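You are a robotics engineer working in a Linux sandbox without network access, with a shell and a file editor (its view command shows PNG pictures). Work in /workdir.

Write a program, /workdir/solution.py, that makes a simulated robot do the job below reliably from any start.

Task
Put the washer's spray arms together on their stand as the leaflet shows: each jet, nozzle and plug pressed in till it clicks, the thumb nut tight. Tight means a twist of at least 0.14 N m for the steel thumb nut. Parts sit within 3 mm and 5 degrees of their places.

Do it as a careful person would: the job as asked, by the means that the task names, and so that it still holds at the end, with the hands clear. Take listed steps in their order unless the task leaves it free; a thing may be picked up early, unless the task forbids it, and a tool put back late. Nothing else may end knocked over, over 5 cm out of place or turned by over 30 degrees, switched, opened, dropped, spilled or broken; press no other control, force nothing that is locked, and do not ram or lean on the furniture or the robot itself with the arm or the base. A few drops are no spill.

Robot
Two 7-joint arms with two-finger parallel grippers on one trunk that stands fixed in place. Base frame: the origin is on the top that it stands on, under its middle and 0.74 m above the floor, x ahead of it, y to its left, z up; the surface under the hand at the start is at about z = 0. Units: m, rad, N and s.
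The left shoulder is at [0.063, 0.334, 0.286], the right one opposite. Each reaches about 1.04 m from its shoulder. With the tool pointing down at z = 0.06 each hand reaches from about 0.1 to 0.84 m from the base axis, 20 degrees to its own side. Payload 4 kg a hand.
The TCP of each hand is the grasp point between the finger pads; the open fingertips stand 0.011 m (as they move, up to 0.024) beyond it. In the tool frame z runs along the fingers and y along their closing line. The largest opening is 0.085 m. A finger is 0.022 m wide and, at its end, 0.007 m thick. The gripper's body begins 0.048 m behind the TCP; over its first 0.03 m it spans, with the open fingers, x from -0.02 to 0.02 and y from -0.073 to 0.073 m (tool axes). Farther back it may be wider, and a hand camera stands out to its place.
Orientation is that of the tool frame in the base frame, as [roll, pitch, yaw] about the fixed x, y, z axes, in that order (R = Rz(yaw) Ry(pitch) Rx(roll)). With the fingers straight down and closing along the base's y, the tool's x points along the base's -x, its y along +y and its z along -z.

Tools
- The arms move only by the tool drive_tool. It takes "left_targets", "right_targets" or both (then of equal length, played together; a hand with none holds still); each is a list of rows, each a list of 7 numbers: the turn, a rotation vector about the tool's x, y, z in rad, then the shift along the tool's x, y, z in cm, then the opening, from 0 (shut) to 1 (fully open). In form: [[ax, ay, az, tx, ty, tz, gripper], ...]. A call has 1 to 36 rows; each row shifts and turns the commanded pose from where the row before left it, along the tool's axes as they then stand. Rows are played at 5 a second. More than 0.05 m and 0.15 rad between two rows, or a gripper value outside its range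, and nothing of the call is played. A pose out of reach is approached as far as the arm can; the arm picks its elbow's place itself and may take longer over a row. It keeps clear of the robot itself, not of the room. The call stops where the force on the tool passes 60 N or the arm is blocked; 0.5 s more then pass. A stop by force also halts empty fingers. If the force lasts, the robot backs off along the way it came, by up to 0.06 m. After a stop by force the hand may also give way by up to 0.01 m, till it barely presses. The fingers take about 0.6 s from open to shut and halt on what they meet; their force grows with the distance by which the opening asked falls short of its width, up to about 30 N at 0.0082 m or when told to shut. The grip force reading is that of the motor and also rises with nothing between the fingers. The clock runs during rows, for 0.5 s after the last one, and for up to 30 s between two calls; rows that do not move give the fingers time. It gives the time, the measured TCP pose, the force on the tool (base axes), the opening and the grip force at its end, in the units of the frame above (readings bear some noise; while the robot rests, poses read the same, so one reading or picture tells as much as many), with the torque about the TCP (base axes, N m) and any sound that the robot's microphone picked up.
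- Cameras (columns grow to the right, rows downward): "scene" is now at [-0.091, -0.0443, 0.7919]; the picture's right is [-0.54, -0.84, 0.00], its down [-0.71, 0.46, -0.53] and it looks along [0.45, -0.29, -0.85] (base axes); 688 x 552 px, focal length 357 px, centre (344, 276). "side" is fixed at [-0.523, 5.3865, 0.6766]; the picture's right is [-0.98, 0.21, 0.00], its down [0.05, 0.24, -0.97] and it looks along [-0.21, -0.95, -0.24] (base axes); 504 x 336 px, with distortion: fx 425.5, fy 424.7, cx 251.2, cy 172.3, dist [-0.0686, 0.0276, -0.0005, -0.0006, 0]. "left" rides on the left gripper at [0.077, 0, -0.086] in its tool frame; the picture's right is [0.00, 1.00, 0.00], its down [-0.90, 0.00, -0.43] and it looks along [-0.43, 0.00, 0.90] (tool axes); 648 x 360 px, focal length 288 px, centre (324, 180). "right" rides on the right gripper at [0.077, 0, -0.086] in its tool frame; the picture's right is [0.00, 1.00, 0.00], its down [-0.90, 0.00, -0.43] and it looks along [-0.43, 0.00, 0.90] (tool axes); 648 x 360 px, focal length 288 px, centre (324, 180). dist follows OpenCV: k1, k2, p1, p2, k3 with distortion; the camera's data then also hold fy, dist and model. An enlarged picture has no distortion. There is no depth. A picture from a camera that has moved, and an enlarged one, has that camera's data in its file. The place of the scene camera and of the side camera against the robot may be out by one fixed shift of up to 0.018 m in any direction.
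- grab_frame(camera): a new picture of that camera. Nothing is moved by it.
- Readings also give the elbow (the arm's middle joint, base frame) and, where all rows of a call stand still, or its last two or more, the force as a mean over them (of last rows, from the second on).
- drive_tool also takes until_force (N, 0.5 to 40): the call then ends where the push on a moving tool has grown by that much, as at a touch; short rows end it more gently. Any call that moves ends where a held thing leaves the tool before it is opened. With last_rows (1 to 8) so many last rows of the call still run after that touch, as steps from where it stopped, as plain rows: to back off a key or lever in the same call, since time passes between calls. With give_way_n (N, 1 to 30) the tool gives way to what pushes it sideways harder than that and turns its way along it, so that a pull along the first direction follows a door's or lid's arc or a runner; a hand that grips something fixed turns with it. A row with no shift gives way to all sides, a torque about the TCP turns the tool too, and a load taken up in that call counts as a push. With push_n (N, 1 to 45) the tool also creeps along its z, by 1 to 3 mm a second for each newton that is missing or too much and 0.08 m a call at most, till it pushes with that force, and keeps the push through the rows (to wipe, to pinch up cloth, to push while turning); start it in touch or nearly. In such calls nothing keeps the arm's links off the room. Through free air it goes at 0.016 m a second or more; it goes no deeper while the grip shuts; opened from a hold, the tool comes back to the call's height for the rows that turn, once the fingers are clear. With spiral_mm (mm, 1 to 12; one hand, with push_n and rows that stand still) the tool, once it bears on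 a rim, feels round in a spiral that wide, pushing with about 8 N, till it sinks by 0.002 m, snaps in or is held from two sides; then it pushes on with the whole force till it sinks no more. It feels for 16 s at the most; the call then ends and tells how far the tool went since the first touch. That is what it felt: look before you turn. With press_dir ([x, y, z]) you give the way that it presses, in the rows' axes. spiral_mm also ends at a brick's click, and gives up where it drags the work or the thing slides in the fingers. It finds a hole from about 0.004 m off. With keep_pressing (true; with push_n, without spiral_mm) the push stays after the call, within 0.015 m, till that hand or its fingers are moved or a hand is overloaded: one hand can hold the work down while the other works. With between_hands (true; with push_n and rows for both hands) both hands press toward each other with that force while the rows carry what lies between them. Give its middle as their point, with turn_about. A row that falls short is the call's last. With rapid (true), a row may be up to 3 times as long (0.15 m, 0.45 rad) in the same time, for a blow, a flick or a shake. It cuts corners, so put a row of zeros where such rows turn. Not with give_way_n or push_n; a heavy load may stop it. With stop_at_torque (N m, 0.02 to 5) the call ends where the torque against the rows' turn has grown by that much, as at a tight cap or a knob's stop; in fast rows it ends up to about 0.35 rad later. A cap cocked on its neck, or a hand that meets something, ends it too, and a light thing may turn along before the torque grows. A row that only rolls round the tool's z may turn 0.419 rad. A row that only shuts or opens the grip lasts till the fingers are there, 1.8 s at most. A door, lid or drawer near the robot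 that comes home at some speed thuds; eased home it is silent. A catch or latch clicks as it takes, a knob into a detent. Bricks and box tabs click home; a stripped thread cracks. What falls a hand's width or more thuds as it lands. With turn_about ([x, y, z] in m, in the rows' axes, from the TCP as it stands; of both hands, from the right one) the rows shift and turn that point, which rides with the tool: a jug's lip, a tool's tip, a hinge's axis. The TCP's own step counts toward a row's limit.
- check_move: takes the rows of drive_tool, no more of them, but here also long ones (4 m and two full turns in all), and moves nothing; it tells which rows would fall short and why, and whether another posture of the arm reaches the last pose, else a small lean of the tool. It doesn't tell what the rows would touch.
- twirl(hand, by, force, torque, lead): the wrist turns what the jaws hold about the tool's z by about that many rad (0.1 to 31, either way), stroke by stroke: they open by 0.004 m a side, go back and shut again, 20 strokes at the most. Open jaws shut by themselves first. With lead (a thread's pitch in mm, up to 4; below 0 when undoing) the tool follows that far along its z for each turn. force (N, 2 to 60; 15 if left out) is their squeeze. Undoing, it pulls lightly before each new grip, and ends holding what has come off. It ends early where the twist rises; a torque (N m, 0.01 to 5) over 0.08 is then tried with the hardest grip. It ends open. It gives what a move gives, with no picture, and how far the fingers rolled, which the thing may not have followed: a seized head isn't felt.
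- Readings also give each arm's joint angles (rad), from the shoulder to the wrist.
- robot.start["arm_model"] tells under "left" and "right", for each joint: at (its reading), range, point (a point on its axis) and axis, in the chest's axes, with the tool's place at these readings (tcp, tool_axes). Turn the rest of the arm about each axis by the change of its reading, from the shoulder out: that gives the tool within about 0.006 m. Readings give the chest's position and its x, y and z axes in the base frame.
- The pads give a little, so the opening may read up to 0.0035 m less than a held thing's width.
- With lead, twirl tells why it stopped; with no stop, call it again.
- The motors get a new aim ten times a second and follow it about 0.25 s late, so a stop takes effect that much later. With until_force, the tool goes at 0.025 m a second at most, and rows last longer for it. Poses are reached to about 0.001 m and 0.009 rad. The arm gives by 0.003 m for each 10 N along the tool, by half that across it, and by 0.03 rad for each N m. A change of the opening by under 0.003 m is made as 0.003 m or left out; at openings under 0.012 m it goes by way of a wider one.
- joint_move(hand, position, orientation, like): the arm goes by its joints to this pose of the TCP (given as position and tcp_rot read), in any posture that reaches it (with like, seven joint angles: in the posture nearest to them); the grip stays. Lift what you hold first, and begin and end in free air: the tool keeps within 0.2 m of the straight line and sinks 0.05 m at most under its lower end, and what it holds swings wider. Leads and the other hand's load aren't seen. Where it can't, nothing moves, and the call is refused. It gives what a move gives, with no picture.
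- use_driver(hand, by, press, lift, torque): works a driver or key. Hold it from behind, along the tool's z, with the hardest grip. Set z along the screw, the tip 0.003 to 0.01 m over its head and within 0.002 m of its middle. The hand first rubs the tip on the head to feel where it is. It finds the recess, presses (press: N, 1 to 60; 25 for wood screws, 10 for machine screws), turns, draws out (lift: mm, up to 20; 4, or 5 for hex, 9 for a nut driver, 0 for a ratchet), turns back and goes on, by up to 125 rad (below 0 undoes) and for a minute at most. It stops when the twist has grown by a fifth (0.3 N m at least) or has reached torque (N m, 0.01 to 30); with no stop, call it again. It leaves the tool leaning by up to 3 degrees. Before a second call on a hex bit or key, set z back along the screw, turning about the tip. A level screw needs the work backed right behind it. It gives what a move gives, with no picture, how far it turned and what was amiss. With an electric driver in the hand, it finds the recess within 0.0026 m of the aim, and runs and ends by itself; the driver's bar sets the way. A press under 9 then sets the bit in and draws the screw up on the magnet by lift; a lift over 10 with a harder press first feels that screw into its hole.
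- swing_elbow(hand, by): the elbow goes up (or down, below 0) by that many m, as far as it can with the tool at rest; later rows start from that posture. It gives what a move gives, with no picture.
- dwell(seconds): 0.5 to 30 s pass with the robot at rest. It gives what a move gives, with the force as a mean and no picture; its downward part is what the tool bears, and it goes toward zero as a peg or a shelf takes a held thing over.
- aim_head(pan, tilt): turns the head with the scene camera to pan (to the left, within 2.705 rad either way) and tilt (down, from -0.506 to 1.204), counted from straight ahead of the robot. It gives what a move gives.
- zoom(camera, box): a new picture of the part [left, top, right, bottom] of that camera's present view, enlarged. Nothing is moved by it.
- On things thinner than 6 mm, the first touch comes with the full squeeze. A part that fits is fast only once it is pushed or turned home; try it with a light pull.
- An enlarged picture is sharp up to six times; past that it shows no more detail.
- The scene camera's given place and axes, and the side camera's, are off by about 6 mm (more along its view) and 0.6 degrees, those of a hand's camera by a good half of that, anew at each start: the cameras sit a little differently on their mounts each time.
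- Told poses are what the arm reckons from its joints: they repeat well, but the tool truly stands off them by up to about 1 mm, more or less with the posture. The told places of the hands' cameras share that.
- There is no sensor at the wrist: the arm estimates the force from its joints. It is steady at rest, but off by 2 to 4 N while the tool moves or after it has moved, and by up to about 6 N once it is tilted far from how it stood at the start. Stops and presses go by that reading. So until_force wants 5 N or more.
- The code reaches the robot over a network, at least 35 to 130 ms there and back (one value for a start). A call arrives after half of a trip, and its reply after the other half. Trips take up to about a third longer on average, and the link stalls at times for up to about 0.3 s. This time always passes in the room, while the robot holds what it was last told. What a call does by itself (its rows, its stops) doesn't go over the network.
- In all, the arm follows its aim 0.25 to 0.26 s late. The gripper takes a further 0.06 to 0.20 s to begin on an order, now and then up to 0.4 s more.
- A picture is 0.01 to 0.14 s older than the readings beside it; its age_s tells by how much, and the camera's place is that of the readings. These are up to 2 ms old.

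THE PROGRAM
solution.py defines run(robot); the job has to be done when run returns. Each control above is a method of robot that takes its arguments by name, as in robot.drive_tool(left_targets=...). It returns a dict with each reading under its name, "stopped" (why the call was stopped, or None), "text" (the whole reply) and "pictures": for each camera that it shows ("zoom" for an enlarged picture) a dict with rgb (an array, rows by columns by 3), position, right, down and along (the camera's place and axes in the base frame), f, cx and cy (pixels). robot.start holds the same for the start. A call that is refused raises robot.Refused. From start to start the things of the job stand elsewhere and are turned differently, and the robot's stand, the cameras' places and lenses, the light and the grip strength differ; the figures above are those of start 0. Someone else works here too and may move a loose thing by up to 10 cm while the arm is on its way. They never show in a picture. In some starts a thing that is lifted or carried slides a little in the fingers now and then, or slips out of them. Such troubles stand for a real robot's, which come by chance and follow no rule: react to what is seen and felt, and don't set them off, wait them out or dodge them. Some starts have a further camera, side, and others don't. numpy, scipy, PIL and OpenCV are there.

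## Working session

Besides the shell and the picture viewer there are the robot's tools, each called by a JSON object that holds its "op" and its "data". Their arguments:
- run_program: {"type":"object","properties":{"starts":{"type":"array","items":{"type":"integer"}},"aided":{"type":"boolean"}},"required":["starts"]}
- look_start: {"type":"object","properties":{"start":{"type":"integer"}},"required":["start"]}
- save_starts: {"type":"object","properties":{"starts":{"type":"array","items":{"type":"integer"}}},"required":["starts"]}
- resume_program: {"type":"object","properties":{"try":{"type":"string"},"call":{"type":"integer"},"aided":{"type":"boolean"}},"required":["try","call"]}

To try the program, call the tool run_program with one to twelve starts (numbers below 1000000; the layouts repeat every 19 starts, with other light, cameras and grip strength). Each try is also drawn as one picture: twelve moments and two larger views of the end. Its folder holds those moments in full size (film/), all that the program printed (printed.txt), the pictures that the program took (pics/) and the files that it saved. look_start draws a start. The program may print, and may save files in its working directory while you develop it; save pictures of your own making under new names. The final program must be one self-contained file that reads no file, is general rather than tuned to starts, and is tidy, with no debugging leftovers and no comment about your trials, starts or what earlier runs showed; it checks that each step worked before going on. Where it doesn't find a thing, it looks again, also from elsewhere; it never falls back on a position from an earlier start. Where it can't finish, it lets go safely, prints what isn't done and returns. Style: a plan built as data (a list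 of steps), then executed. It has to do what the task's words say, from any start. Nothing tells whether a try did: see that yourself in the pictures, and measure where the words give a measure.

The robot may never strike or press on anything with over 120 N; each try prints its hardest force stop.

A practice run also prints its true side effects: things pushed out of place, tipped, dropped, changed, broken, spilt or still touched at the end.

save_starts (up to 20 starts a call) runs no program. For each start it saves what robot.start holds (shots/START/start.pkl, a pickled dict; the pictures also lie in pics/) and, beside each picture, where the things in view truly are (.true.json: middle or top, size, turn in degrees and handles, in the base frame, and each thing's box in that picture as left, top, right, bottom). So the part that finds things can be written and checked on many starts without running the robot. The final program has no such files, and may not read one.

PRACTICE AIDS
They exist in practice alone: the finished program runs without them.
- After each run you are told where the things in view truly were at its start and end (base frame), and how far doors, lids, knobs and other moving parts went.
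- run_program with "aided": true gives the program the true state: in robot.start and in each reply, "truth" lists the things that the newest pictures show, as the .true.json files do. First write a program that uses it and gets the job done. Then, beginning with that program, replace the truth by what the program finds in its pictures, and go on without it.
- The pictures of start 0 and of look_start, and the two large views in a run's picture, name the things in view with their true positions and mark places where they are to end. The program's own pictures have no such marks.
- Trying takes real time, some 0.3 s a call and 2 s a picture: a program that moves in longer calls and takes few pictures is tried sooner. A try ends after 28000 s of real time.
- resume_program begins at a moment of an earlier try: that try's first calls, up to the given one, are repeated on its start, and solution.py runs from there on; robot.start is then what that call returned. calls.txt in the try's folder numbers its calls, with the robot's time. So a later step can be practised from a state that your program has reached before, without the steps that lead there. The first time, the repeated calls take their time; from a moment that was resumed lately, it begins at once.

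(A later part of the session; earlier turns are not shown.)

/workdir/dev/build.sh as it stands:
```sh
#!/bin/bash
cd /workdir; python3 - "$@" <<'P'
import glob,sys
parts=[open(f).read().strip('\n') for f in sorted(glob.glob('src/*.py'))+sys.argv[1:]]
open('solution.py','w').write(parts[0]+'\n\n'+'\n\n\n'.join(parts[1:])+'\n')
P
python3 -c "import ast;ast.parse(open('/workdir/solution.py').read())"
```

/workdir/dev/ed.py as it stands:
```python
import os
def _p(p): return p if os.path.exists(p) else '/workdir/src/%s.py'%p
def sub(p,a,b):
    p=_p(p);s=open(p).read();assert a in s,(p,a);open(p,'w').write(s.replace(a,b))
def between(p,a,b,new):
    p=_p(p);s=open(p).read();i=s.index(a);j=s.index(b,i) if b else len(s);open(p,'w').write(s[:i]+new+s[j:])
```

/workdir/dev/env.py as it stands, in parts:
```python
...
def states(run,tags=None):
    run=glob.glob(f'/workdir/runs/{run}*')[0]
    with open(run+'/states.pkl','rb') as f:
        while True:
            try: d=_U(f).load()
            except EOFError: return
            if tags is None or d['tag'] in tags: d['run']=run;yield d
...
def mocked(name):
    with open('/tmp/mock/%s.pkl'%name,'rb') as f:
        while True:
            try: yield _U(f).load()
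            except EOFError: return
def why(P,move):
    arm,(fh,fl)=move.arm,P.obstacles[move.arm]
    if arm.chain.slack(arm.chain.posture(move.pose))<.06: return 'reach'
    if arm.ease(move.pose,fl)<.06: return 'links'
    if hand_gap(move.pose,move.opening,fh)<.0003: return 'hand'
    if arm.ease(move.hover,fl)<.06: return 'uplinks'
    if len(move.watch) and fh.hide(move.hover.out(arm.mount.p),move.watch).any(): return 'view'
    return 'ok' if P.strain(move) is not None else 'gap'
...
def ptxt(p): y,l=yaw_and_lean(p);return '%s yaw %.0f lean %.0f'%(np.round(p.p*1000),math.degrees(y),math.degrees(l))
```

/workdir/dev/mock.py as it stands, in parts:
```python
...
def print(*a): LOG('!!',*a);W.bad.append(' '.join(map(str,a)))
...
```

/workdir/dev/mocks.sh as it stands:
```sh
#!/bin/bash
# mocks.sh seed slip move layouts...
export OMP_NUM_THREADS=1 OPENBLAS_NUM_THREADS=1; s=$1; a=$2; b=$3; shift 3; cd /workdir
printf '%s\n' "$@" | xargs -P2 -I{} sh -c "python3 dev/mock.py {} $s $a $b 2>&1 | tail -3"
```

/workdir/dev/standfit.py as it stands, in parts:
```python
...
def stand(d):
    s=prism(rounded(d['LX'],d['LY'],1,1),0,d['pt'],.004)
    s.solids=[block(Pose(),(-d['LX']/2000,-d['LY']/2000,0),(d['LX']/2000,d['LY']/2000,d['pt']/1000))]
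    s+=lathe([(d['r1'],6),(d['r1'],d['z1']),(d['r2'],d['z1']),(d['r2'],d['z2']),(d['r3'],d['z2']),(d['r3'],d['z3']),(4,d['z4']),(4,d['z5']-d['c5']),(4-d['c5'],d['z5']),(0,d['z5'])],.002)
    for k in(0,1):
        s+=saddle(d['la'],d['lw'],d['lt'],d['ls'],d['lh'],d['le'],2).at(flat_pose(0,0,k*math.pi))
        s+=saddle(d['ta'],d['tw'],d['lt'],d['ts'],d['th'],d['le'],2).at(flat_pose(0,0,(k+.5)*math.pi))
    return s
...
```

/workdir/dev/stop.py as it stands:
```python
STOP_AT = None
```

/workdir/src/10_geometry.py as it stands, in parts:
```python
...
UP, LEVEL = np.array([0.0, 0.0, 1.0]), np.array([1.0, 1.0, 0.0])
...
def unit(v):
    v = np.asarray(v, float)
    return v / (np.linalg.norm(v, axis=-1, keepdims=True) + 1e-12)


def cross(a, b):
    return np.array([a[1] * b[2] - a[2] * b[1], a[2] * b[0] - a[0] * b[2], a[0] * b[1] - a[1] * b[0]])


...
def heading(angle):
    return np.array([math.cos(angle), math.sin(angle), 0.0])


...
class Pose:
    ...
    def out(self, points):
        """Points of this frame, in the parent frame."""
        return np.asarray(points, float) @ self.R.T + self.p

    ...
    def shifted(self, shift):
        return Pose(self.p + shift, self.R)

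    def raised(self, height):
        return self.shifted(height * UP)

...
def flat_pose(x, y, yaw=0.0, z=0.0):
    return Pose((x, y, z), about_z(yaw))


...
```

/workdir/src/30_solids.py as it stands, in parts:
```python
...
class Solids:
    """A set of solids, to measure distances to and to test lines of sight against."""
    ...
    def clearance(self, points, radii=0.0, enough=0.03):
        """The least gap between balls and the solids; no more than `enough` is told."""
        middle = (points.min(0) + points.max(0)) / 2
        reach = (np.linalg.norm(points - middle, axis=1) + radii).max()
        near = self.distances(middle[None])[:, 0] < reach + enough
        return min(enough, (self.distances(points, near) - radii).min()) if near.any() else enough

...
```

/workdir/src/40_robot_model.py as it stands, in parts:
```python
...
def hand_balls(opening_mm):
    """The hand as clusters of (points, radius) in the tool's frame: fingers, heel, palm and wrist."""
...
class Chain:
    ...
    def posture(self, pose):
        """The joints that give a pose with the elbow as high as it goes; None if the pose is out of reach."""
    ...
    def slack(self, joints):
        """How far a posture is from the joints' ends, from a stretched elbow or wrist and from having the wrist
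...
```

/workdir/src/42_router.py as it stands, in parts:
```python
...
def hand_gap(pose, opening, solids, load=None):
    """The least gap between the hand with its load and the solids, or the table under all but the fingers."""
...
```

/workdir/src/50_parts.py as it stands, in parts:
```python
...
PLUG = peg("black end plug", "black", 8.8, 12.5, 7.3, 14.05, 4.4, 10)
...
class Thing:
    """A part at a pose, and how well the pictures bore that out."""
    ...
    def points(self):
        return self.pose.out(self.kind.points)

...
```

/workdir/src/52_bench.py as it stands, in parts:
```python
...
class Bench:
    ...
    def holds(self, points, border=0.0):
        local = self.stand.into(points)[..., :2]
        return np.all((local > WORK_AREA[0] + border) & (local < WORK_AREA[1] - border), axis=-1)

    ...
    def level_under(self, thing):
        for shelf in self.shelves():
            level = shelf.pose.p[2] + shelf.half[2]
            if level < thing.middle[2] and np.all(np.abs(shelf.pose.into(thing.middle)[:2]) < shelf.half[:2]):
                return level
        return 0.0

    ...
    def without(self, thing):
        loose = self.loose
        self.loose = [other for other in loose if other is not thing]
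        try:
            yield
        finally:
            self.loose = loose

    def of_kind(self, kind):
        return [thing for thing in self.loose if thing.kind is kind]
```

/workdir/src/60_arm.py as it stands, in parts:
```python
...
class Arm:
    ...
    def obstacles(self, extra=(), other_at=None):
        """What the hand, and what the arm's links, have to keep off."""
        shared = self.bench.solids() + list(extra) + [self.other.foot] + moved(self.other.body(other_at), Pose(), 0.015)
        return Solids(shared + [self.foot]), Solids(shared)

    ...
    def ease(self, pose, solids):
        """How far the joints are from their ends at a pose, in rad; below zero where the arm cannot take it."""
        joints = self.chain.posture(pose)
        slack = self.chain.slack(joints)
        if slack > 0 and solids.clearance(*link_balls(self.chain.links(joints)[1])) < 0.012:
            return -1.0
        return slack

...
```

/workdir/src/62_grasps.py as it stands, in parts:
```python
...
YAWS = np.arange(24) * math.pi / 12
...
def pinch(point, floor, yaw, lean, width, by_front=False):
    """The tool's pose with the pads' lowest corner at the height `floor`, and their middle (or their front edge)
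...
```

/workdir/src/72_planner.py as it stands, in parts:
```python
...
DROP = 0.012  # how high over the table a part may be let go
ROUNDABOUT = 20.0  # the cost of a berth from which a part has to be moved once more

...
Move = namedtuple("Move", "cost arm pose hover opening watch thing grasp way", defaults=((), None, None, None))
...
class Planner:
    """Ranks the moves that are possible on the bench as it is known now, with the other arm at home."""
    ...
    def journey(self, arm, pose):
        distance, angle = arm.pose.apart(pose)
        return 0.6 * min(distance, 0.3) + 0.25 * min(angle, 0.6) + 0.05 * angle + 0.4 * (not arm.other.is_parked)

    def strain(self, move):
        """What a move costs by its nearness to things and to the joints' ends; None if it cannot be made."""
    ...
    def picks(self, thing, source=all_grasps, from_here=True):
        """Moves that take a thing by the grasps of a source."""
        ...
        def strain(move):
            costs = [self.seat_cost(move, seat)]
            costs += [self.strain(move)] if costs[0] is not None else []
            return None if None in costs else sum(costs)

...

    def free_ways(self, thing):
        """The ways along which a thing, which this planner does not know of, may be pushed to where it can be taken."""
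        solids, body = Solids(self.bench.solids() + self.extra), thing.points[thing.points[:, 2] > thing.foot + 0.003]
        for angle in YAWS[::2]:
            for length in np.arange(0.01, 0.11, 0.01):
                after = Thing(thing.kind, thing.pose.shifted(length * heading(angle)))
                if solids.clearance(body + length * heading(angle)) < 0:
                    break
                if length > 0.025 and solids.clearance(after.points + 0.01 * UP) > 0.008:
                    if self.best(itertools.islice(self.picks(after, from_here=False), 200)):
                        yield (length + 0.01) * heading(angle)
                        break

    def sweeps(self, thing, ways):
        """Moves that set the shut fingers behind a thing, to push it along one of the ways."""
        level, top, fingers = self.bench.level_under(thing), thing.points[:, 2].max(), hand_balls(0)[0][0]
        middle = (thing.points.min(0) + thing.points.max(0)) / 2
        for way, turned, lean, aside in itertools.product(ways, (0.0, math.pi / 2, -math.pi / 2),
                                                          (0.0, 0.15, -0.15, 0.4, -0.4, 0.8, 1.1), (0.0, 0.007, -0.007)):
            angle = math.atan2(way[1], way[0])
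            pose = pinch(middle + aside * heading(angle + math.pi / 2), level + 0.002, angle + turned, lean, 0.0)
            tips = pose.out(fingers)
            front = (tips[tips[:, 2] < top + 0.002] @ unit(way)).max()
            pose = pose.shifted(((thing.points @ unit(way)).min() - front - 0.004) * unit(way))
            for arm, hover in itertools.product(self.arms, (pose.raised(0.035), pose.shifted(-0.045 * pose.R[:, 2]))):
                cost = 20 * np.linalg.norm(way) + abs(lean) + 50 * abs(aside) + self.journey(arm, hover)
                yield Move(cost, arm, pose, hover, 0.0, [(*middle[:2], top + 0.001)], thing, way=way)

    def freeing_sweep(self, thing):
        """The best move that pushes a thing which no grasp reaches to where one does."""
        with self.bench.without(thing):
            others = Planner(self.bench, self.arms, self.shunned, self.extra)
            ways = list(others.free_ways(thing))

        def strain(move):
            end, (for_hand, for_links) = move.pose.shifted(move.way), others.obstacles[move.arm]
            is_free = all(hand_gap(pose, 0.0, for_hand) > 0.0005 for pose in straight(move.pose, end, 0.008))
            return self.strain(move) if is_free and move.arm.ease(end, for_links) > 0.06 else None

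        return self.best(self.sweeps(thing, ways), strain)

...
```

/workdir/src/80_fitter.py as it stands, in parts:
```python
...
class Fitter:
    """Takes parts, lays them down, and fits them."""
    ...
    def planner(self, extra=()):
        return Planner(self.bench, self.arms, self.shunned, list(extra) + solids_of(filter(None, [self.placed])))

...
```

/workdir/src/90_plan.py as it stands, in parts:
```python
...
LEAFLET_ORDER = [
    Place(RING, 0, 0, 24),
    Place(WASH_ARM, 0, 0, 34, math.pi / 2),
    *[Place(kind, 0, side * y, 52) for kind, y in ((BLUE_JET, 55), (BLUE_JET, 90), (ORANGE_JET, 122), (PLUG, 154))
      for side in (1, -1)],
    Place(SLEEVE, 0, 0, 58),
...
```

{"op": "run_program", "data": {"starts": [1,12,14,17,5,13,11,4]}}

```text
start 1: the program ran to its end; ended at 239 s after 83 calls; force stops 0; side effects: none; picture: runs/040_start1/film.png
truly, at the start (base frame, m): bearing ring middle [0.514, 0.225, 0.005], turned 58.0 degrees; wide wash arm middle [0.293, 0.109, 0.012], turned -3.0 degrees; spacer sleeve middle [0.539, -0.237, 0.011], turned 83.0 degrees; narrow rinse arm middle [0.462, -0.437, 0.008], turned 42.0 degrees; steel thumb nut middle [0.516, -0.295, 0.008], turned -108.0 degrees; red rinse nozzle middle [0.583, -0.608, 0.007], turned -20.0 degrees; blue wash jet middle [0.434, 0.002, 0.008], turned 77.0 degrees; blue wash jet middle [0.437, -0.166, 0.014], turned -134.0 degrees; blue wash jet middle [0.082, 0.065, 0.009], turned -110.0 degrees; blue wash jet middle [0.187, 0.262, 0.009], turned -7.0 degrees; orange wash jet middle [0.035, 0.138, 0.009], turned 47.0 degrees; orange wash jet middle [0.525, -0.046, 0.009], turned 154.0 degrees; black end plug middle [0.332, -0.135, 0.015], turned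 13.0 degrees; black end plug middle [0.445, 0.043, 0.009], turned 153.0 degrees; leaflet middle [0.687, -0.182, 0.133], turned -90.0 degrees; nozzle board middle [0.289, -0.505, 0.007], turned -90.0 degrees
truly, at the end (base frame, m): bearing ring middle [0.514, 0.225, 0.005], turned 58.0 degrees; wide wash arm middle [0.293, 0.109, 0.012], turned -3.0 degrees; spacer sleeve middle [0.539, -0.237, 0.011], turned 83.0 degrees; narrow rinse arm middle [0.462, -0.437, 0.008], turned 42.0 degrees; brass bush middle [0.16, -0.544, 0.004], turned -174.0 degrees; steel thumb nut middle [0.516, -0.295, 0.008], turned -108.0 degrees; red rinse nozzle middle [0.078, -0.432, 0.007], turned -106.0 degrees; red rinse nozzle middle [0.238, -0.603, 0.007], turned 171.0 degrees; red rinse nozzle middle [0.583, -0.608, 0.007], turned -20.0 degrees; red rinse nozzle middle [0.205, -0.358, 0.007], turned 136.0 degrees; blue wash jet middle [0.434, 0.002, 0.008], turned 77.0 degrees; blue wash jet middle [0.437, -0.166, 0.014], turned -134.0 degrees; blue wash jet middle [0.178, -0.067, 0.009], turned 87.0 degrees; blue wash jet middle [0.187, 0.262, 0.009], turned -7.0 degrees; orange wash jet middle [0.035, 0.138, 0.009], turned 47.0 degrees; orange wash jet middle [0.525, -0.046, 0.009], turned 154.0 degrees
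#62 counts [1, 1, 1, 1, 1, 1, 2, 2, 4, 4] 2
#83 The spray arms are put together.

start 12: the program ran to its end; ended at 129 s after 50 calls; force stops 0; side effects: none; picture: runs/040_start12/film.png
truly, at the start (base frame, m): bearing ring middle [0.487, 0.357, 0.005], turned -132.0 degrees; wide wash arm middle [0.244, 0.168, 0.012], turned -3.0 degrees; spacer sleeve middle [0.373, -0.294, 0.011], turned -155.0 degrees; narrow rinse arm middle [0.17, -0.573, 0.008], turned -74.0 degrees; brass bush middle [0.488, -0.482, 0.004], turned 64.0 degrees; steel thumb nut middle [0.152, -0.383, 0.008], turned -169.0 degrees; red rinse nozzle middle [0.307, -0.334, 0.007], turned -115.0 degrees; red rinse nozzle middle [0.346, -0.406, 0.007], turned -61.0 degrees; red rinse nozzle middle [0.363, -0.213, 0.013], turned 130.0 degrees; blue wash jet middle [0.457, 0.22, 0.009], turned 57.0 degrees; blue wash jet middle [0.418, 0.288, 0.009], turned 91.0 degrees; blue wash jet middle [0.417, 0.095, 0.009], turned -67.0 degrees; blue wash jet middle [0.102, -0.055, 0.009], turned -22.0 degrees; orange wash jet middle [0.284, 0.367, 0.009], turned -83.0 degrees; orange wash jet middle [0.366, -0.112, 0.015], turned 87.0 degrees; black end plug middle [0.191, 0.003, 0.009], turned 144.0 degrees
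truly, at the end (base frame, m): bearing ring middle [0.487, 0.357, 0.005], turned -132.0 degrees; wide wash arm middle [0.244, 0.168, 0.012], turned -3.0 degrees; spacer sleeve middle [0.373, -0.294, 0.011], turned -155.0 degrees; narrow rinse arm middle [0.17, -0.573, 0.008], turned -74.0 degrees; brass bush middle [0.488, -0.482, 0.004], turned 64.0 degrees; steel thumb nut middle [0.152, -0.383, 0.008], turned -169.0 degrees; red rinse nozzle middle [0.307, -0.334, 0.007], turned -115.0 degrees; red rinse nozzle middle [0.346, -0.406, 0.007], turned -61.0 degrees; red rinse nozzle middle [0.363, -0.213, 0.013], turned 130.0 degrees; blue wash jet middle [0.457, 0.22, 0.009], turned 57.0 degrees; blue wash jet middle [0.418, 0.288, 0.009], turned 91.0 degrees; blue wash jet middle [0.417, 0.095, 0.009], turned -67.0 degrees; blue wash jet middle [0.34, 0.098, 0.008], turned 30.0 degrees; orange wash jet middle [0.284, 0.367, 0.009], turned -83.0 degrees; orange wash jet middle [0.366, -0.112, 0.015], turned 87.0 degrees; black end plug middle [0.191, 0.003, 0.009], turned 144.0 degrees
#30 counts [1, 1, 1, 1, 1, 1, 2, 2, 4, 4] 2
#50 The spray arms are put together.

start 14: the program ran to its end; ended at 186 s after 55 calls; force stops 0; side effects: none; picture: runs/040_start14/film.png
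truly, at the start (base frame, m): bearing ring middle [0.486, 0.083, 0.005], turned -167.0 degrees; wide wash arm middle [0.4, -0.105, 0.012], turned 0.0 degrees; spacer sleeve middle [0.365, -0.877, 0.011], turned 169.0 degrees; narrow rinse arm middle [0.486, -0.631, 0.008], turned -94.0 degrees; brass bush middle [0.431, -0.747, 0.004], turned -26.0 degrees; steel thumb nut middle [0.222, -0.612, 0.008], turned -101.0 degrees; red rinse nozzle middle [0.359, -0.392, 0.013], turned -91.0 degrees; red rinse nozzle middle [0.147, -0.672, 0.007], turned -7.0 degrees; red rinse nozzle middle [0.436, -0.725, 0.007], turned 69.0 degrees; red rinse nozzle middle [0.599, -0.74, 0.007], turned 11.0 degrees; blue wash jet middle [0.174, 0.049, 0.009], turned 145.0 degrees; blue wash jet middle [0.229, -0.292, 0.009], turned 87.0 degrees; blue wash jet middle [0.148, 0.116, 0.009], turned -150.0 degrees; blue wash jet middle [0.061, -0.064, 0.009], turned 90.0 degrees; orange wash jet middle [0.397, -0.156, 0.009], turned -74.0 degrees; orange wash jet middle [0.347, 0.101, 0.009], turned -39.0 degrees
truly, at the end (base frame, m): bearing ring middle [0.486, 0.083, 0.005], turned -167.0 degrees; wide wash arm middle [0.4, -0.105, 0.012], turned 0.0 degrees; narrow rinse arm middle [0.486, -0.631, 0.008], turned -94.0 degrees; brass bush middle [0.431, -0.747, 0.004], turned -26.0 degrees; steel thumb nut middle [0.222, -0.612, 0.008], turned -101.0 degrees; red rinse nozzle middle [0.359, -0.392, 0.013], turned -91.0 degrees; red rinse nozzle middle [0.147, -0.672, 0.007], turned -7.0 degrees; blue wash jet middle [0.174, 0.049, 0.009], turned 145.0 degrees; blue wash jet middle [0.229, -0.292, 0.009], turned 87.0 degrees; blue wash jet middle [0.148, 0.116, 0.009], turned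 -150.0 degrees; blue wash jet middle [0.225, -0.236, 0.009], turned -31.0 degrees; orange wash jet middle [0.397, -0.156, 0.009], turned -74.0 degrees; orange wash jet middle [0.347, 0.101, 0.009], turned -39.0 degrees; black end plug middle [0.052, -0.249, 0.009], turned -83.0 degrees; black end plug middle [0.461, -0.165, 0.009], turned -148.0 degrees; spray face middle [0.249, 0.53, 0.005], turned -90.0 degrees
#26 counts [1, 1, 1, 1, 1, 1, 2, 2, 4, 4] 2
#36 there is no way to take it
#36 there is no way to take it
#36 there is no way to take it
#55 The spray arms are put together.

start 17: the program ran to its end; ended at 155 s after 58 calls; force stops 0; side effects: none; picture: runs/040_start17/film.png
truly, at the start (base frame, m): bearing ring middle [0.539, -0.006, 0.005], turned 50.0 degrees; wide wash arm middle [0.298, -0.118, 0.012], turned 4.0 degrees; spacer sleeve middle [0.53, -0.843, 0.011], turned -71.0 degrees; narrow rinse arm middle [0.173, -0.493, 0.008], turned 78.0 degrees; brass bush middle [0.393, -0.551, 0.004], turned -49.0 degrees; steel thumb nut middle [0.479, -0.567, 0.008], turned -18.0 degrees; red rinse nozzle middle [0.412, -0.516, 0.007], turned -15.0 degrees; red rinse nozzle middle [0.376, -0.664, 0.007], turned -88.0 degrees; red rinse nozzle middle [0.086, -0.635, 0.007], turned 59.0 degrees; blue wash jet middle [0.493, -0.189, 0.009], turned 170.0 degrees; blue wash jet middle [0.412, -0.268, 0.015], turned -60.0 degrees; blue wash jet middle [0.33, -0.222, 0.015], turned 109.0 degrees; blue wash jet middle [0.533, -0.072, 0.009], turned 176.0 degrees; orange wash jet middle [0.062, -0.055, 0.009], turned 8.0 degrees; orange wash jet middle [0.383, -0.195, 0.008], turned 44.0 degrees; black end plug middle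 [0.35, 0.161, 0.009], turned 113.0 degrees
truly, at the end (base frame, m): bearing ring middle [0.539, -0.006, 0.005], turned 50.0 degrees; wide wash arm middle [0.298, -0.118, 0.012], turned 4.0 degrees; spacer sleeve middle [0.53, -0.843, 0.011], turned -71.0 degrees; narrow rinse arm middle [0.173, -0.493, 0.008], turned 78.0 degrees; brass bush middle [0.393, -0.551, 0.004], turned -49.0 degrees; steel thumb nut middle [0.479, -0.567, 0.008], turned -18.0 degrees; red rinse nozzle middle [0.412, -0.516, 0.007], turned -15.0 degrees; red rinse nozzle middle [0.376, -0.664, 0.007], turned -88.0 degrees; red rinse nozzle middle [0.086, -0.635, 0.007], turned 59.0 degrees; blue wash jet middle [0.493, -0.189, 0.009], turned 170.0 degrees; blue wash jet middle [0.412, -0.268, 0.015], turned -60.0 degrees; blue wash jet middle [0.33, -0.222, 0.015], turned 109.0 degrees; blue wash jet middle [0.533, -0.072, 0.009], turned 176.0 degrees; orange wash jet middle [0.228, -0.354, 0.009], turned 0.0 degrees; orange wash jet middle [0.383, -0.195, 0.008], turned 44.0 degrees; black end plug middle [0.35, 0.161, 0.009], turned 113.0 degrees
#25 counts [1, 1, 1, 1, 1, 1, 2, 2, 4, 4] 2
#58 The spray arms are put together.

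start 5: the program ran to its end; ended at 142 s after 39 calls; force stops 0; side effects: none; picture: runs/040_start5/film.png
truly, at the start (base frame, m): bearing ring middle [0.177, 0.149, 0.005], turned -132.0 degrees; wide wash arm middle [0.392, 0.104, 0.012], turned -2.0 degrees; spacer sleeve middle [0.388, -0.657, 0.011], turned -137.0 degrees; narrow rinse arm middle [0.432, -0.307, 0.008], turned -79.0 degrees; brass bush middle [0.503, -0.529, 0.004], turned -82.0 degrees; steel thumb nut middle [0.133, -0.138, 0.008], turned -38.0 degrees; red rinse nozzle middle [0.475, -0.44, 0.007], turned -85.0 degrees; red rinse nozzle middle [0.22, -0.204, 0.007], turned -136.0 degrees; red rinse nozzle middle [0.234, -0.303, 0.007], turned -169.0 degrees; blue wash jet middle [0.16, -0.05, 0.009], turned 16.0 degrees; blue wash jet middle [0.495, 0.052, 0.009], turned 98.0 degrees; blue wash jet middle [0.095, 0.125, 0.009], turned 39.0 degrees; blue wash jet middle [0.554, 0.254, 0.009], turned -18.0 degrees; orange wash jet middle [0.383, 0.317, 0.009], turned 167.0 degrees; orange wash jet middle [0.21, -0.014, 0.009], turned -66.0 degrees; black end plug middle [0.407, -0.11, 0.015], turned 0.0 degrees
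truly, at the end (base frame, m): bearing ring middle [0.177, 0.149, 0.005], turned -132.0 degrees; wide wash arm middle [0.392, 0.104, 0.012], turned -2.0 degrees; spacer sleeve middle [0.388, -0.657, 0.011], turned -137.0 degrees; narrow rinse arm middle [0.432, -0.307, 0.008], turned -79.0 degrees; brass bush middle [0.503, -0.529, 0.004], turned -82.0 degrees; steel thumb nut middle [0.133, -0.138, 0.008], turned -38.0 degrees; red rinse nozzle middle [0.043, -0.426, 0.007], turned -157.0 degrees; red rinse nozzle middle [0.475, -0.44, 0.007], turned -85.0 degrees; red rinse nozzle middle [0.22, -0.204, 0.007], turned -136.0 degrees; red rinse nozzle middle [0.234, -0.303, 0.007], turned -169.0 degrees; blue wash jet middle [0.16, -0.05, 0.009], turned 16.0 degrees; blue wash jet middle [0.495, 0.052, 0.009], turned 98.0 degrees; blue wash jet middle [0.095, 0.125, 0.009], turned 39.0 degrees; blue wash jet middle [0.554, 0.254, 0.009], turned -18.0 degrees; orange wash jet middle [0.383, 0.317, 0.009], turned 167.0 degrees; orange wash jet middle [0.21, -0.014, 0.009], turned -66.0 degrees
#28 counts [1, 1, 1, 1, 1, 1, 2, 2, 4, 4] 2
#39 The spray arms are put together.

start 13: the program ran to its end; ended at 168 s after 57 calls; force stops 0; side effects: none; picture: runs/040_start13/film.png
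truly, at the start (base frame, m): bearing ring middle [0.54, 0.055, 0.005], turned 102.0 degrees; wide wash arm middle [0.262, -0.023, 0.012], turned 176.0 degrees; spacer sleeve middle [0.413, -0.66, 0.011], turned -74.0 degrees; narrow rinse arm middle [0.425, -0.517, 0.008], turned -89.0 degrees; brass bush middle [0.354, -0.43, 0.004], turned -122.0 degrees; steel thumb nut middle [0.163, -0.383, 0.008], turned -49.0 degrees; red rinse nozzle middle [0.198, -0.67, 0.007], turned -54.0 degrees; red rinse nozzle middle [0.195, -0.292, 0.007], turned 162.0 degrees; red rinse nozzle middle [0.256, -0.341, 0.007], turned -175.0 degrees; blue wash jet middle [0.222, -0.107, 0.009], turned -38.0 degrees; blue wash jet middle [0.499, 0.232, 0.009], turned 127.0 degrees; blue wash jet middle [0.249, 0.216, 0.009], turned -73.0 degrees; blue wash jet middle [0.173, -0.229, 0.009], turned 119.0 degrees; orange wash jet middle [0.169, 0.135, 0.009], turned 40.0 degrees; orange wash jet middle [0.516, -0.105, 0.009], turned 102.0 degrees; black end plug middle [0.54, -0.005, 0.009], turned -157.0 degrees
truly, at the end (base frame, m): bearing ring middle [0.54, 0.055, 0.005], turned 102.0 degrees; wide wash arm middle [0.262, -0.023, 0.012], turned 176.0 degrees; spacer sleeve middle [0.413, -0.66, 0.011], turned -74.0 degrees; narrow rinse arm middle [0.425, -0.517, 0.008], turned -89.0 degrees; brass bush middle [0.354, -0.43, 0.004], turned -122.0 degrees; steel thumb nut middle [0.163, -0.383, 0.008], turned -49.0 degrees; red rinse nozzle middle [0.501, -0.444, 0.007], turned -180.0 degrees; red rinse nozzle middle [0.198, -0.67, 0.007], turned -54.0 degrees; red rinse nozzle middle [0.195, -0.292, 0.007], turned 162.0 degrees; red rinse nozzle middle [0.256, -0.341,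 0.007], turned -175.0 degrees; blue wash jet middle [0.222, -0.107, 0.009], turned -38.0 degrees; blue wash jet middle [0.499, 0.232, 0.009], turned 127.0 degrees; blue wash jet middle [0.249, 0.216, 0.009], turned -73.0 degrees; blue wash jet middle [0.173, -0.229, 0.009], turned 119.0 degrees; orange wash jet middle [0.169, 0.135, 0.009], turned 40.0 degrees; orange wash jet middle [0.516, -0.105, 0.009], turned 102.0 degrees
#28 counts [1, 1, 1, 1, 1, 1, 2, 2, 4, 4] 2
#57 The spray arms are put together.

start 11: the program ran to its end; ended at 297 s after 100 calls; force stops 0; side effects: none; picture: runs/040_start11/film.png
truly, at the start (base frame, m): bearing ring middle [0.427, 0.165, 0.005], turned 24.0 degrees; wide wash arm middle [0.534, 0.065, 0.012], turned -92.0 degrees; spacer sleeve middle [0.416, -0.223, 0.011], turned -178.0 degrees; narrow rinse arm middle [0.588, -0.304, 0.008], turned 97.0 degrees; brass bush middle [0.361, -0.48, 0.004], turned -67.0 degrees; steel thumb nut middle [0.183, -0.145, 0.008], turned -6.0 degrees; red rinse nozzle middle [0.454, -0.104, 0.013], turned 106.0 degrees; red rinse nozzle middle [0.439, -0.388, 0.007], turned 140.0 degrees; red rinse nozzle middle [0.1, -0.268, 0.007], turned 165.0 degrees; red rinse nozzle middle [0.362, -0.084, 0.013], turned -166.0 degrees; blue wash jet middle [0.232, 0.072, 0.009], turned -15.0 degrees; blue wash jet middle [0.616, 0.4, 0.009], turned -152.0 degrees; blue wash jet middle [0.401, 0.49, 0.009], turned 167.0 degrees; blue wash jet middle [0.354, 0.549, 0.009], turned 143.0 degrees; orange wash jet middle [0.296, 0.254, 0.009], turned 56.0 degrees; orange wash jet middle [0.08, 0.194, 0.009], turned -18.0 degrees
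truly, at the end (base frame, m): bearing ring middle [0.427, 0.165, 0.005], turned 24.0 degrees; wide wash arm middle [0.534, 0.065, 0.012], turned -92.0 degrees; spacer sleeve middle [0.416, -0.223, 0.011], turned -178.0 degrees; narrow rinse arm middle [0.588, -0.304, 0.008], turned 97.0 degrees; brass bush middle [0.361, -0.48, 0.004], turned -67.0 degrees; steel thumb nut middle [0.183, -0.145, 0.008], turned -6.0 degrees; red rinse nozzle middle [0.454, -0.104, 0.013], turned 106.0 degrees; red rinse nozzle middle [0.439, -0.388, 0.007], turned 140.0 degrees; red rinse nozzle middle [0.222, -0.204, 0.007], turned -62.0 degrees; red rinse nozzle middle [0.362, -0.084, 0.013], turned -166.0 degrees; blue wash jet middle [0.232, 0.072, 0.009], turned -15.0 degrees; blue wash jet middle [0.616, 0.4, 0.009], turned -152.0 degrees; blue wash jet middle [0.401, 0.49, 0.009], turned 167.0 degrees; blue wash jet middle [0.354, 0.549, 0.009], turned 143.0 degrees; orange wash jet middle [0.296, 0.254, 0.009], turned 56.0 degrees; orange wash jet middle [0.08, 0.194, 0.009], turned -18.0 degrees
#54 counts [1, 1, 1, 1, 1, 1, 2, 2, 4, 4] 2
#100 The spray arms are put together.

start 4: the program ran to its end; ended at 173 s after 64 calls; force stops 0; side effects: none; picture: runs/040_start4/film.png
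truly, at the start (base frame, m): bearing ring middle [0.566, 0.299, 0.005], turned -34.0 degrees; wide wash arm middle [0.17, 0.15, 0.012], turned 173.0 degrees; spacer sleeve middle [0.323, -0.238, 0.011], turned -90.0 degrees; narrow rinse arm middle [0.286, -0.294, 0.008], turned -94.0 degrees; brass bush middle [0.409, -0.36, 0.004], turned 130.0 degrees; steel thumb nut middle [0.292, -0.441, 0.008], turned -17.0 degrees; red rinse nozzle middle [0.109, -0.216, 0.007], turned 45.0 degrees; red rinse nozzle middle [0.241, -0.229, 0.007], turned -128.0 degrees; blue wash jet middle [0.138, -0.019, 0.009], turned -3.0 degrees; blue wash jet middle [0.225, -0.062, 0.015], turned 2.0 degrees; blue wash jet middle [0.424, 0.246, 0.009], turned -11.0 degrees; blue wash jet middle [0.124, 0.221, 0.009], turned -39.0 degrees; orange wash jet middle [0.318, -0.02, 0.015], turned -21.0 degrees; orange wash jet middle [0.355, 0.331, 0.009], turned 11.0 degrees; black end plug middle [0.229, 0.435, 0.009], turned -33.0 degrees; black end plug middle [0.356, 0.409, 0.009], turned -57.0 degrees
truly, at the end (base frame, m): bearing ring middle [0.566, 0.299, 0.005], turned -34.0 degrees; wide wash arm middle [0.17, 0.15, 0.012], turned 173.0 degrees; spacer sleeve middle [0.323, -0.238, 0.011], turned -90.0 degrees; narrow rinse arm middle [0.286, -0.294, 0.008], turned -94.0 degrees; brass bush middle [0.409, -0.36, 0.004], turned 130.0 degrees; steel thumb nut middle [0.292, -0.441, 0.008], turned -17.0 degrees; red rinse nozzle middle [0.285, -0.374, 0.007], turned -30.0 degrees; red rinse nozzle middle [0.109, -0.216, 0.007], turned 45.0 degrees; red rinse nozzle middle [0.241, -0.229, 0.007], turned -128.0 degrees; red rinse nozzle middle [0.198, -0.486, 0.007], turned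 -18.0 degrees; blue wash jet middle [0.138, -0.019, 0.009], turned -3.0 degrees; blue wash jet middle [0.225, -0.062, 0.015], turned 2.0 degrees; blue wash jet middle [0.424, 0.246, 0.009], turned -11.0 degrees; blue wash jet middle [0.124, 0.221, 0.009], turned -39.0 degrees; orange wash jet middle [0.318, -0.02, 0.015], turned -21.0 degrees; orange wash jet middle [0.355, 0.331, 0.009], turned 11.0 degrees
#35 counts [1, 1, 1, 1, 1, 1, 2, 2, 4, 4] 2
#64 The spray arms are put together.
```

```bash
cd /workdir; for s in 14 5 17 11 13; do echo == $s; sed -n '/STEP near/,$p' runs/040_start$s/log.txt | grep -v "survey pic" | cut -c1-230 | head -30; done
```

```text
== 14
#36 111s STEP near  real 294 cpu 40
#36 111s NEAR black end plug [  52.4 -244.6    8.7]
#36 111s  berths 336 5.2s
#36 111s !! there is no way to take it
#36 111s !! there is no way to take it
#36 111s !! there is no way to take it
#36 111s NEAR blue jet [ 61.7 -70.1   8.2]
#36 111s  berths 324 5.0s
#39 150s  travel left True [ 98.  -64.5  61.7] yaw 1 lean -39 0.3s
#44 156s  feel short 0.5 F [ 0.8 -0.2  0.8] w 36.9
#46 159s  gripped blue jet -0.68 cost 2.12 w 25.3
#48 171s  travel left True [ 226.2 -236.8   57.6] yaw 150 lean 0 0.3s
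#50 173s  feel short 0.7 F [-0.6 -0.2  0.9] w 25.3
#52 175s  laid down [-150.   120.     8.4]
#52 175s STEP take the hands away  real 394 cpu 69
#55 186s  travel left True [137.7 609.6 390. ] yaw 74 lean 0 0.7s
#55 186s !! The spray arms are put together.
#55 186s END real 403 cpu 70
== 5
#37 123s STEP near  real 308 cpu 49
#37 123s STEP take the hands away  real 308 cpu 49
#39 142s  travel left True [137.5 609.4 390. ] yaw 74 lean 0 0.2s
#39 142s !! The spray arms are put together.
#39 142s END real 322 cpu 49
== 17
#35 100s STEP near  real 239 cpu 40
#35 100s NEAR orange jet [ 56.1 -56.    8.2]
#35 100s  berths 348 5.5s
#37 121s  travel left True [137.6 609.7 390. ] yaw 74 lean 0 0.2s
#40 129s  travel right True [ 94.6 -57.6  62. ] yaw -3 lean -39 0.2s
#46 136s  feel short 1.1 F [ 0.2 -1.3  0.6] w 29.1
#48 138s  gripped orange jet -0.68 cost 2.22 w 16.8
#51 146s  travel right True [ 223.2 -360.3   57.3] yaw -90 lean -39 0.8s
#53 148s  feel short 0.7 F [ 0.9 -3.2  1.9] w 16.8
#55 150s  laid down [-150.    -0.     8.4]
#55 150s STEP take the hands away  real 332 cpu 50
#58 155s  travel right True [ 137.9 -609.2  390. ] yaw -74 lean 0 0.2s
#58 155s !! The spray arms are put together.
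#58 155s END real 337 cpu 50
== 11
#54 172s STEP near  real 381 cpu 81
#54 172s NEAR red nozzle [ 105.  -270.6    6.9]
#54 172s  berths 312 6.9s
#57 195s  travel left True [ 166.7 -264.1   43.1] yaw -150 lean 63 0.2s
#62 207s  feel short 1.0 F [3.5 0.9 0.5] w 0.0
#63 210s  feel short 0.6 F [ 2.1 -0.5 -0.9] w 0.0
#65 212s  swept red nozzle [-0.  0.  0.] [ 131.6 -282.    22.7] yaw -150 lean 63
#65 212s  search red nozzle 4 [ 0.1 -0.3  0. ]
#66 217s  travel left True [ 251.5 -248.5  256.6] yaw -135 lean 15 0.2s
#71 241s  travel left True [  74.3 -203.5   58. ] yaw -120 lean 46 0.4s
#76 252s  feel short 0.3 F [ 0.9  2.8 -0.9] w 0.0
#77 255s  feel short 0.5 F [ 0.   0.9 -2.4] w 0.0
#79 257s  swept red nozzle [ 0.1 -0.   0. ] [  58.7 -231.2   26.7] yaw -120 lean 46
#79 257s  search red nozzle 4 [ 0.1 -0.3  0. ]
#80 264s  travel left True [ 151.5 -148.5  256.6] yaw -135 lean 15 0.2s
#84 274s  travel left True [ 138.4 -247.6   59.9] yaw -139 lean 52 0.1s
#90 279s  feel short 0.6 F [1.3 1.2 1.7] w 26.0
#92 281s  gripped red nozzle 0.90 cost 0.00 w 13.9
#94 284s  travel left True [ 238.5 -193.2   55.2] yaw -150 lean 52 0.1s
#96 286s  feel short 0.7 F [-0.4  0.7 -0.4] w 13.9
#98 288s  laid down [-150.  -200.     6.9]
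#98 288s STEP take the hands away  real 551 cpu 133
#100 297s  travel left True [137.7 609.4 390. ] yaw 74 lean 0 0.2s
#100 297s !! The spray arms are put together.
#100 297s END real 559 cpu 134
== 13
#38 121s STEP near  real 271 cpu 47
#38 121s NEAR red nozzle [  54.4 -413.8    6.8]
#38 121s  berths 384 5.0s
#40 141s  travel left True [137.7 609.4 390. ] yaw 74 lean 0 0.1s
#43 145s  travel right True [  37.1 -443.8   62. ] yaw -121 lean -39 0.1s
#46 148s  travel right True [  30.1 -442.    62. ] yaw -133 lean -39 0.0s
#48 152s  feel short 0.6 F [0.  0.1 0.1] w 25.6
#50 154s  gripped red nozzle -0.68 cost 1.92 w 14.1
#52 160s  travel right True [ 504.3 -455.    57.5] yaw -90 lean -39 0.3s
#54 162s  feel short 0.7 F [ 0.6 -0.2  0.4] w 14.1
#56 164s  laid down [ 130.  -200.     6.9]
#56 164s STEP take the hands away  real 360 cpu 55
#57 168s  travel right True [ 137.7 -609.4  390. ] yaw -74 lean 0 0.2s
#57 168s !! The spray arms are put together.
#57 168s END real 363 cpu 55
```

```bash
cd /workdir; cat >> dev/env.py <<'E'
def fit_of(s):
    sc=next(states('021_start0' if s==0 else '038_start%d'%s if s<7 else '039_start%d'%s,('surveyed',)))['scout'];f=Fitter(sc.bench,sc.arms,sc)
    for a in sc.arms: a.is_calibrated=True
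    f.seats={p:Thing(p.kind,f.bench.stand*flat_pose(p.x/1000,p.y/1000,p.yaw,p.z/1000)) for p in LEAFLET_ORDER}
    return f
E
cat > /tmp/t.py <<'E'
exec(open('dev/env.py').read())
f=fit_of(14);b=f.bench;P=f.planner();t=min(b.loose,key=lambda t:np.linalg.norm(t.middle-(.05,-.24,0)))
print(t.kind.name,t.middle,t.axis,b.stand.p,f.arms[0].chain.limits,f.arms[0].chain.upper,f.arms[0].chain.fore,f.arms[0].chain.hand)
print(Counter((m.arm.side,why(P,m)) for m in P.picks(t)))
print(Counter((m.arm.side,why(P,m)) for m in P.picks(t,tight_grasps)))
with b.without(t):
    O=Planner(b,f.arms,[]);ways=list(O.free_ways(t))
print('ways',np.round(np.array(ways)*1000))
print(Counter((m.arm.side,why(P,m)) for m in P.sweeps(t,ways)))
for a in f.arms:
    print(a.side,'rows lean, cols yaw')
    for lean in np.arange(-.8,1.41,.2):
        row=''
        for yaw in YAWS:
            p=pinch(t.middle,.002,yaw,lean,0.);J=a.chain.posture(p)
            row+='.' if a.chain.slack(J)<.06 else 'L' if a.ease(p,O.obstacles[a][1])<.06 else 'h' if hand_gap(p,0.,O.obstacles[a][0])<.0003 else '#'
        print('%5.1f'%lean,row)
E
python /tmp/t.py
```

```text
black end plug [ 0.051 -0.244  0.009] [-0.126  0.992  0.001] [ 0.375 -0.35   0.   ] [[-3.054  3.054]
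 [-2.199  2.199]
 [-3.054  3.054]
 [ 0.035  2.531]
 [-3.054  3.054]
 [-2.042  2.042]
 [-3.054  3.054]] 0.4207321713010043 0.3144186936704242 0.3095005169624943
Counter({('right', 'reach'): 352, ('left', 'reach'): 222, ('left', 'links'): 126, ('left', 'hand'): 24, ('right', 'links'): 20})
Counter({('right', 'reach'): 1876, ('left', 'links'): 1106, ('left', 'reach'): 774, ('left', 'hand'): 64, ('right', 'links'): 60, ('right', 'hand'): 8})
ways [[90.  0.  0.]]
Counter({('right', 'reach'): 126, ('left', 'links'): 66, ('left', 'reach'): 60})
left rows lean, cols yaw
 -0.8 hh###L.LLLLLLLL.......hh
 -0.6 hh###...LLLLLLLL.....LLh
 -0.4 LhhL.....LLLLLLLLLLLLLLL
 -0.2 LLLLLL.LLLLLLLLLLLLLLLLL
 -0.0 LLLLLL.LLLLLLLLLLLLLLLLL
  0.2 LLLLLL.LLLLLLLLLLLLLLLLL
  0.4 LLLLLL.LLLLLLhhL.....LLL
  0.6 LLLL.....LLhhhhhh...LLLL
  0.8 LLL.......hhhh###...LLLL
  1.0 LL.........hh###.....LLL
  1.2 L..........Lhhh..L.L..LL
  1.4 L...........LLL.LL.LL..L
right rows lean, cols yaw
 -0.8 .h####LLL...............
 -0.6 .....LLLL...............
 -0.4 ........................
 -0.2 ........................
 -0.0 ........................
  0.2 ........................
  0.4 ........................
  0.6 ........................
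  0.8 ........................
  1.0 ...........h............
  1.2 .....h..hhL.............
  1.4 .........LL.............
```

```bash
cd /workdir; python - <<'E'
exec(open('dev/ed.py').read())
between('72_planner','    def free_ways(','    def freeing_sweep','''    def free_ways(self, thing):
        """The ways along which a thing, which this planner does not know of, may be pushed to where it can be taken."""
        solids = Solids(self.bench.solids() + self.extra + self.feet)
        body = thing.points[thing.points[:, 2] > thing.foot + 0.003]
        least = min(0.0, solids.clearance(body) - 0.001)
        for angle in YAWS[::2]:
            for length in np.arange(0.015, 0.15, 0.015):
                after = Thing(thing.kind, thing.pose.shifted(length * heading(angle)))
                if solids.clearance(body + length * heading(angle)) < least or not self.bench.holds(after.middle):
                    break
                if length > 0.025 and solids.clearance(after.points + 0.01 * UP) > 0.008:
                    if any(self.strain(move) is not None for move in self.picks(after, from_here=False)):
                        yield (length + 0.015) * heading(angle)
                        break

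    def sweeps(self, thing, ways):
        """Moves that set the shut fingers behind a thing, to push it along one of the ways; best with a flat side."""
        level, top, fingers = self.bench.level_under(thing), thing.points[:, 2].max(), hand_balls(0)[0][0]
        middle = (thing.points.min(0) + thing.points.max(0)) / 2
        for yaw, lean in itertools.product(YAWS, SWEEP_LEANS):
            over = pinch(middle, level + 0.002, yaw, lean, 0.0)
            tips = over.out(fingers)
            tips = tips[tips[:, 2] < top + 0.002]
            for way, aside in itertools.product(ways, (0.0, 0.007, -0.007)):
                along, across = unit(way), cross(UP, unit(way))
                foremost = tips[tips @ along > (tips @ along).max() - 0.003].mean(0)
                pose = over.shifted(((thing.points @ along).min() - (tips @ along).max() - 0.004) * along
                                    + ((middle - foremost) @ across + aside) * across)
                skew = abs(math.sin(2 * (yaw - math.atan2(way[1], way[0]))))
                cost = 20 * np.linalg.norm(way) + abs(lean) + 50 * abs(aside) + 2 * skew
                for arm, hover in itertools.product(self.arms, (pose.raised(0.035), pose.shifted(-0.045 * pose.R[:, 2]))):
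                    yield Move(cost + self.journey(arm, hover), arm, pose, hover, 0.0, [(*middle[:2], top + 0.001)],
                               thing, way=way)

''')
sub('72_planner','''ROUNDABOUT = 20.0''','''SWEEP_LEANS = (0.0, 0.15, -0.15, 0.4, -0.4, 0.6, -0.6, -0.72, 0.8, 1.0, 1.15)
ROUNDABOUT = 20.0''')
E
cat > /tmp/t.py <<'E'
exec(open('dev/env.py').read())
f=fit_of(14);b=f.bench;P=f.planner();t=min(b.loose,key=lambda t:np.linalg.norm(t.middle-(.05,-.24,0)))
d=[d for d in mocked('12_0') if d['tag']=='setback'][-1];g=d['fitter']
for P,t in ((P,t),(g.planner(),g.bench.of_kind(PLUG)[0])):
    b=P.bench;t0=time.time()
    with b.without(t):
        O=Planner(b,P.arms,[]);ways=list(O.free_ways(t))
    print('ways',np.round(np.array(ways)[:,:2]*1000).tolist(),time.time()-t0);t0=time.time()
    m=P.freeing_sweep(t);print(m and (m.arm.side,m.cost,ptxt(m.pose),m.way),time.time()-t0)
E
python /tmp/t.py
```

```text
ways [[45.0, 0.0], [39.0, 22.0], [23.0, 39.0], [0.0, 45.0], [-22.0, 39.0], [-91.0, 52.0], [-130.0, -75.0]] 5.633112907409668
('left', np.float64(3.943241853622895), '[  28. -250.   27.] yaw -135 lean 46', array([0.039, 0.022, 0.   ])) 11.963264226913452
ways [[39.0, 22.0], [23.0, 39.0], [0.0, 45.0], [-22.0, 39.0], [-39.0, 22.0], [-45.0, 0.0], [-52.0, -30.0]] 0.7042355537414551
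('right', np.float64(3.99380735058329), '[525.  71.  28.] yaw 150 lean -34', array([-0.045,  0.   ,  0.   ])) 10.489030122756958
```

```bash
cd /workdir; time dev/mocks.sh 1 .02 .03 14 5; dev/build.sh dev/hooks.py dev/stop.py; tail -3 solution.py
```

```text
5 1 FAIL fit the thumb nut calls 1047 clock 1488 cpu 257 slips 1 moves 2 {'there is no way to take the thumb nut': 12}
Still running in the background as job /tmp/bash_jobs.1000/2611a848b30a (pid 8348).
```

```bash
cd /workdir; grep -A14 "STEP fit the thumb nut" /tmp/mock/5_1.log | cut -c1-140;  grep "nut" /tmp/mock/5_1.log | head -5; echo; tail -25 /tmp/mock/14_1.log | cut -c1-140
```

```text
#430 STEP fit the thumb nut (0, 0, 104) cpu 141
#438  gripped thumb nut right cost 0.56 [ 138. -134.   30.] yaw 60 lean -30
#443  laid [-0.15   0.04   0.008]
#457  search thumb nut 1 [ 0.225 -0.112  0.008] -> 1 3
#462  search thumb nut 1 [ 0.225 -0.112  0.008] -> 1 3
#467  search thumb nut 1 [ 0.225 -0.112  0.008] -> 1 3
#472  search thumb nut 1 [ 0.225 -0.112  0.008] -> 1 3
#477  search thumb nut 1 [ 0.225 -0.112  0.008] -> 1 3
#482  search thumb nut 1 [ 0.225 -0.112  0.008] -> 1 3
#487  search thumb nut 1 [ 0.225 -0.112  0.008] -> 1 3
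#492  search thumb nut 1 [ 0.225 -0.112  0.008] -> 1 3
#497  search thumb nut 1 [ 0.225 -0.112  0.008] -> 1 3
#497 !! fit the thumb nut: there is no way to take the thumb nut
#502  search thumb nut 1 [ 0.225 -0.112  0.008] -> 1 3
#507  search thumb nut 1 [ 0.225 -0.112  0.008] -> 1 3
#0 STEP keep the thumb nut within reach  cpu 1
#430 STEP fit the thumb nut (0, 0, 104) cpu 141
#438  gripped thumb nut right cost 0.56 [ 138. -134.   30.] yaw 60 lean -30
#457  search thumb nut 1 [ 0.225 -0.112  0.008] -> 1 3
#462  search thumb nut 1 [ 0.225 -0.112  0.008] -> 1 3

#259  search black end plug 1 [ 0.052 -0.244  0.009] -> 1 3
#264  search black end plug 1 [ 0.051 -0.244  0.009] -> 1 3
#264 !! fit the black end plug: there is no way to take the black end plug
#269  search black end plug 1 [ 0.052 -0.244  0.009] -> 1 3
#274  search black end plug 1 [ 0.052 -0.245  0.009] -> 1 3
#279  search black end plug 1 [ 0.051 -0.245  0.009] -> 1 3
#284  search black end plug 1 [ 0.051 -0.244  0.009] -> 1 3
#289  search black end plug 1 [ 0.051 -0.245  0.009] -> 1 3
#294  search black end plug 1 [ 0.051 -0.244  0.009] -> 1 3
#299  search black end plug 1 [ 0.051 -0.244  0.009] -> 1 3
#304  search black end plug 1 [ 0.051 -0.245  0.009] -> 1 3
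#309  search black end plug 1 [ 0.052 -0.244  0.009] -> 1 3
#314  search black end plug 1 [ 0.052 -0.245  0.009] -> 1 3
#314 !! fit the black end plug: there is no way to take the black end plug
#319  search black end plug 1 [ 0.051 -0.244  0.009] -> 1 3
#324  search black end plug 1 [ 0.051 -0.244  0.009] -> 1 3
#329  search black end plug 1 [ 0.051 -0.245  0.009] -> 1 3
#334  search black end plug 1 [ 0.052 -0.244  0.009] -> 1 3
#339  search black end plug 1 [ 0.052 -0.244  0.009] -> 1 3
#344  search black end plug 1 [ 0.052 -0.244  0.009] -> 1 3
#349  search black end plug 1 [ 0.051 -0.245  0.009] -> 1 3
#354  search black end plug 1 [ 0.052 -0.244  0.009] -> 1 3
#359  search black end plug 1 [ 0.052 -0.244  0.009] -> 1 3
#364  search black end plug 1 [ 0.051 -0.244  0.009] -> 1 3
#364 !! fit the black end plug: there is no way to take the black end plug
```

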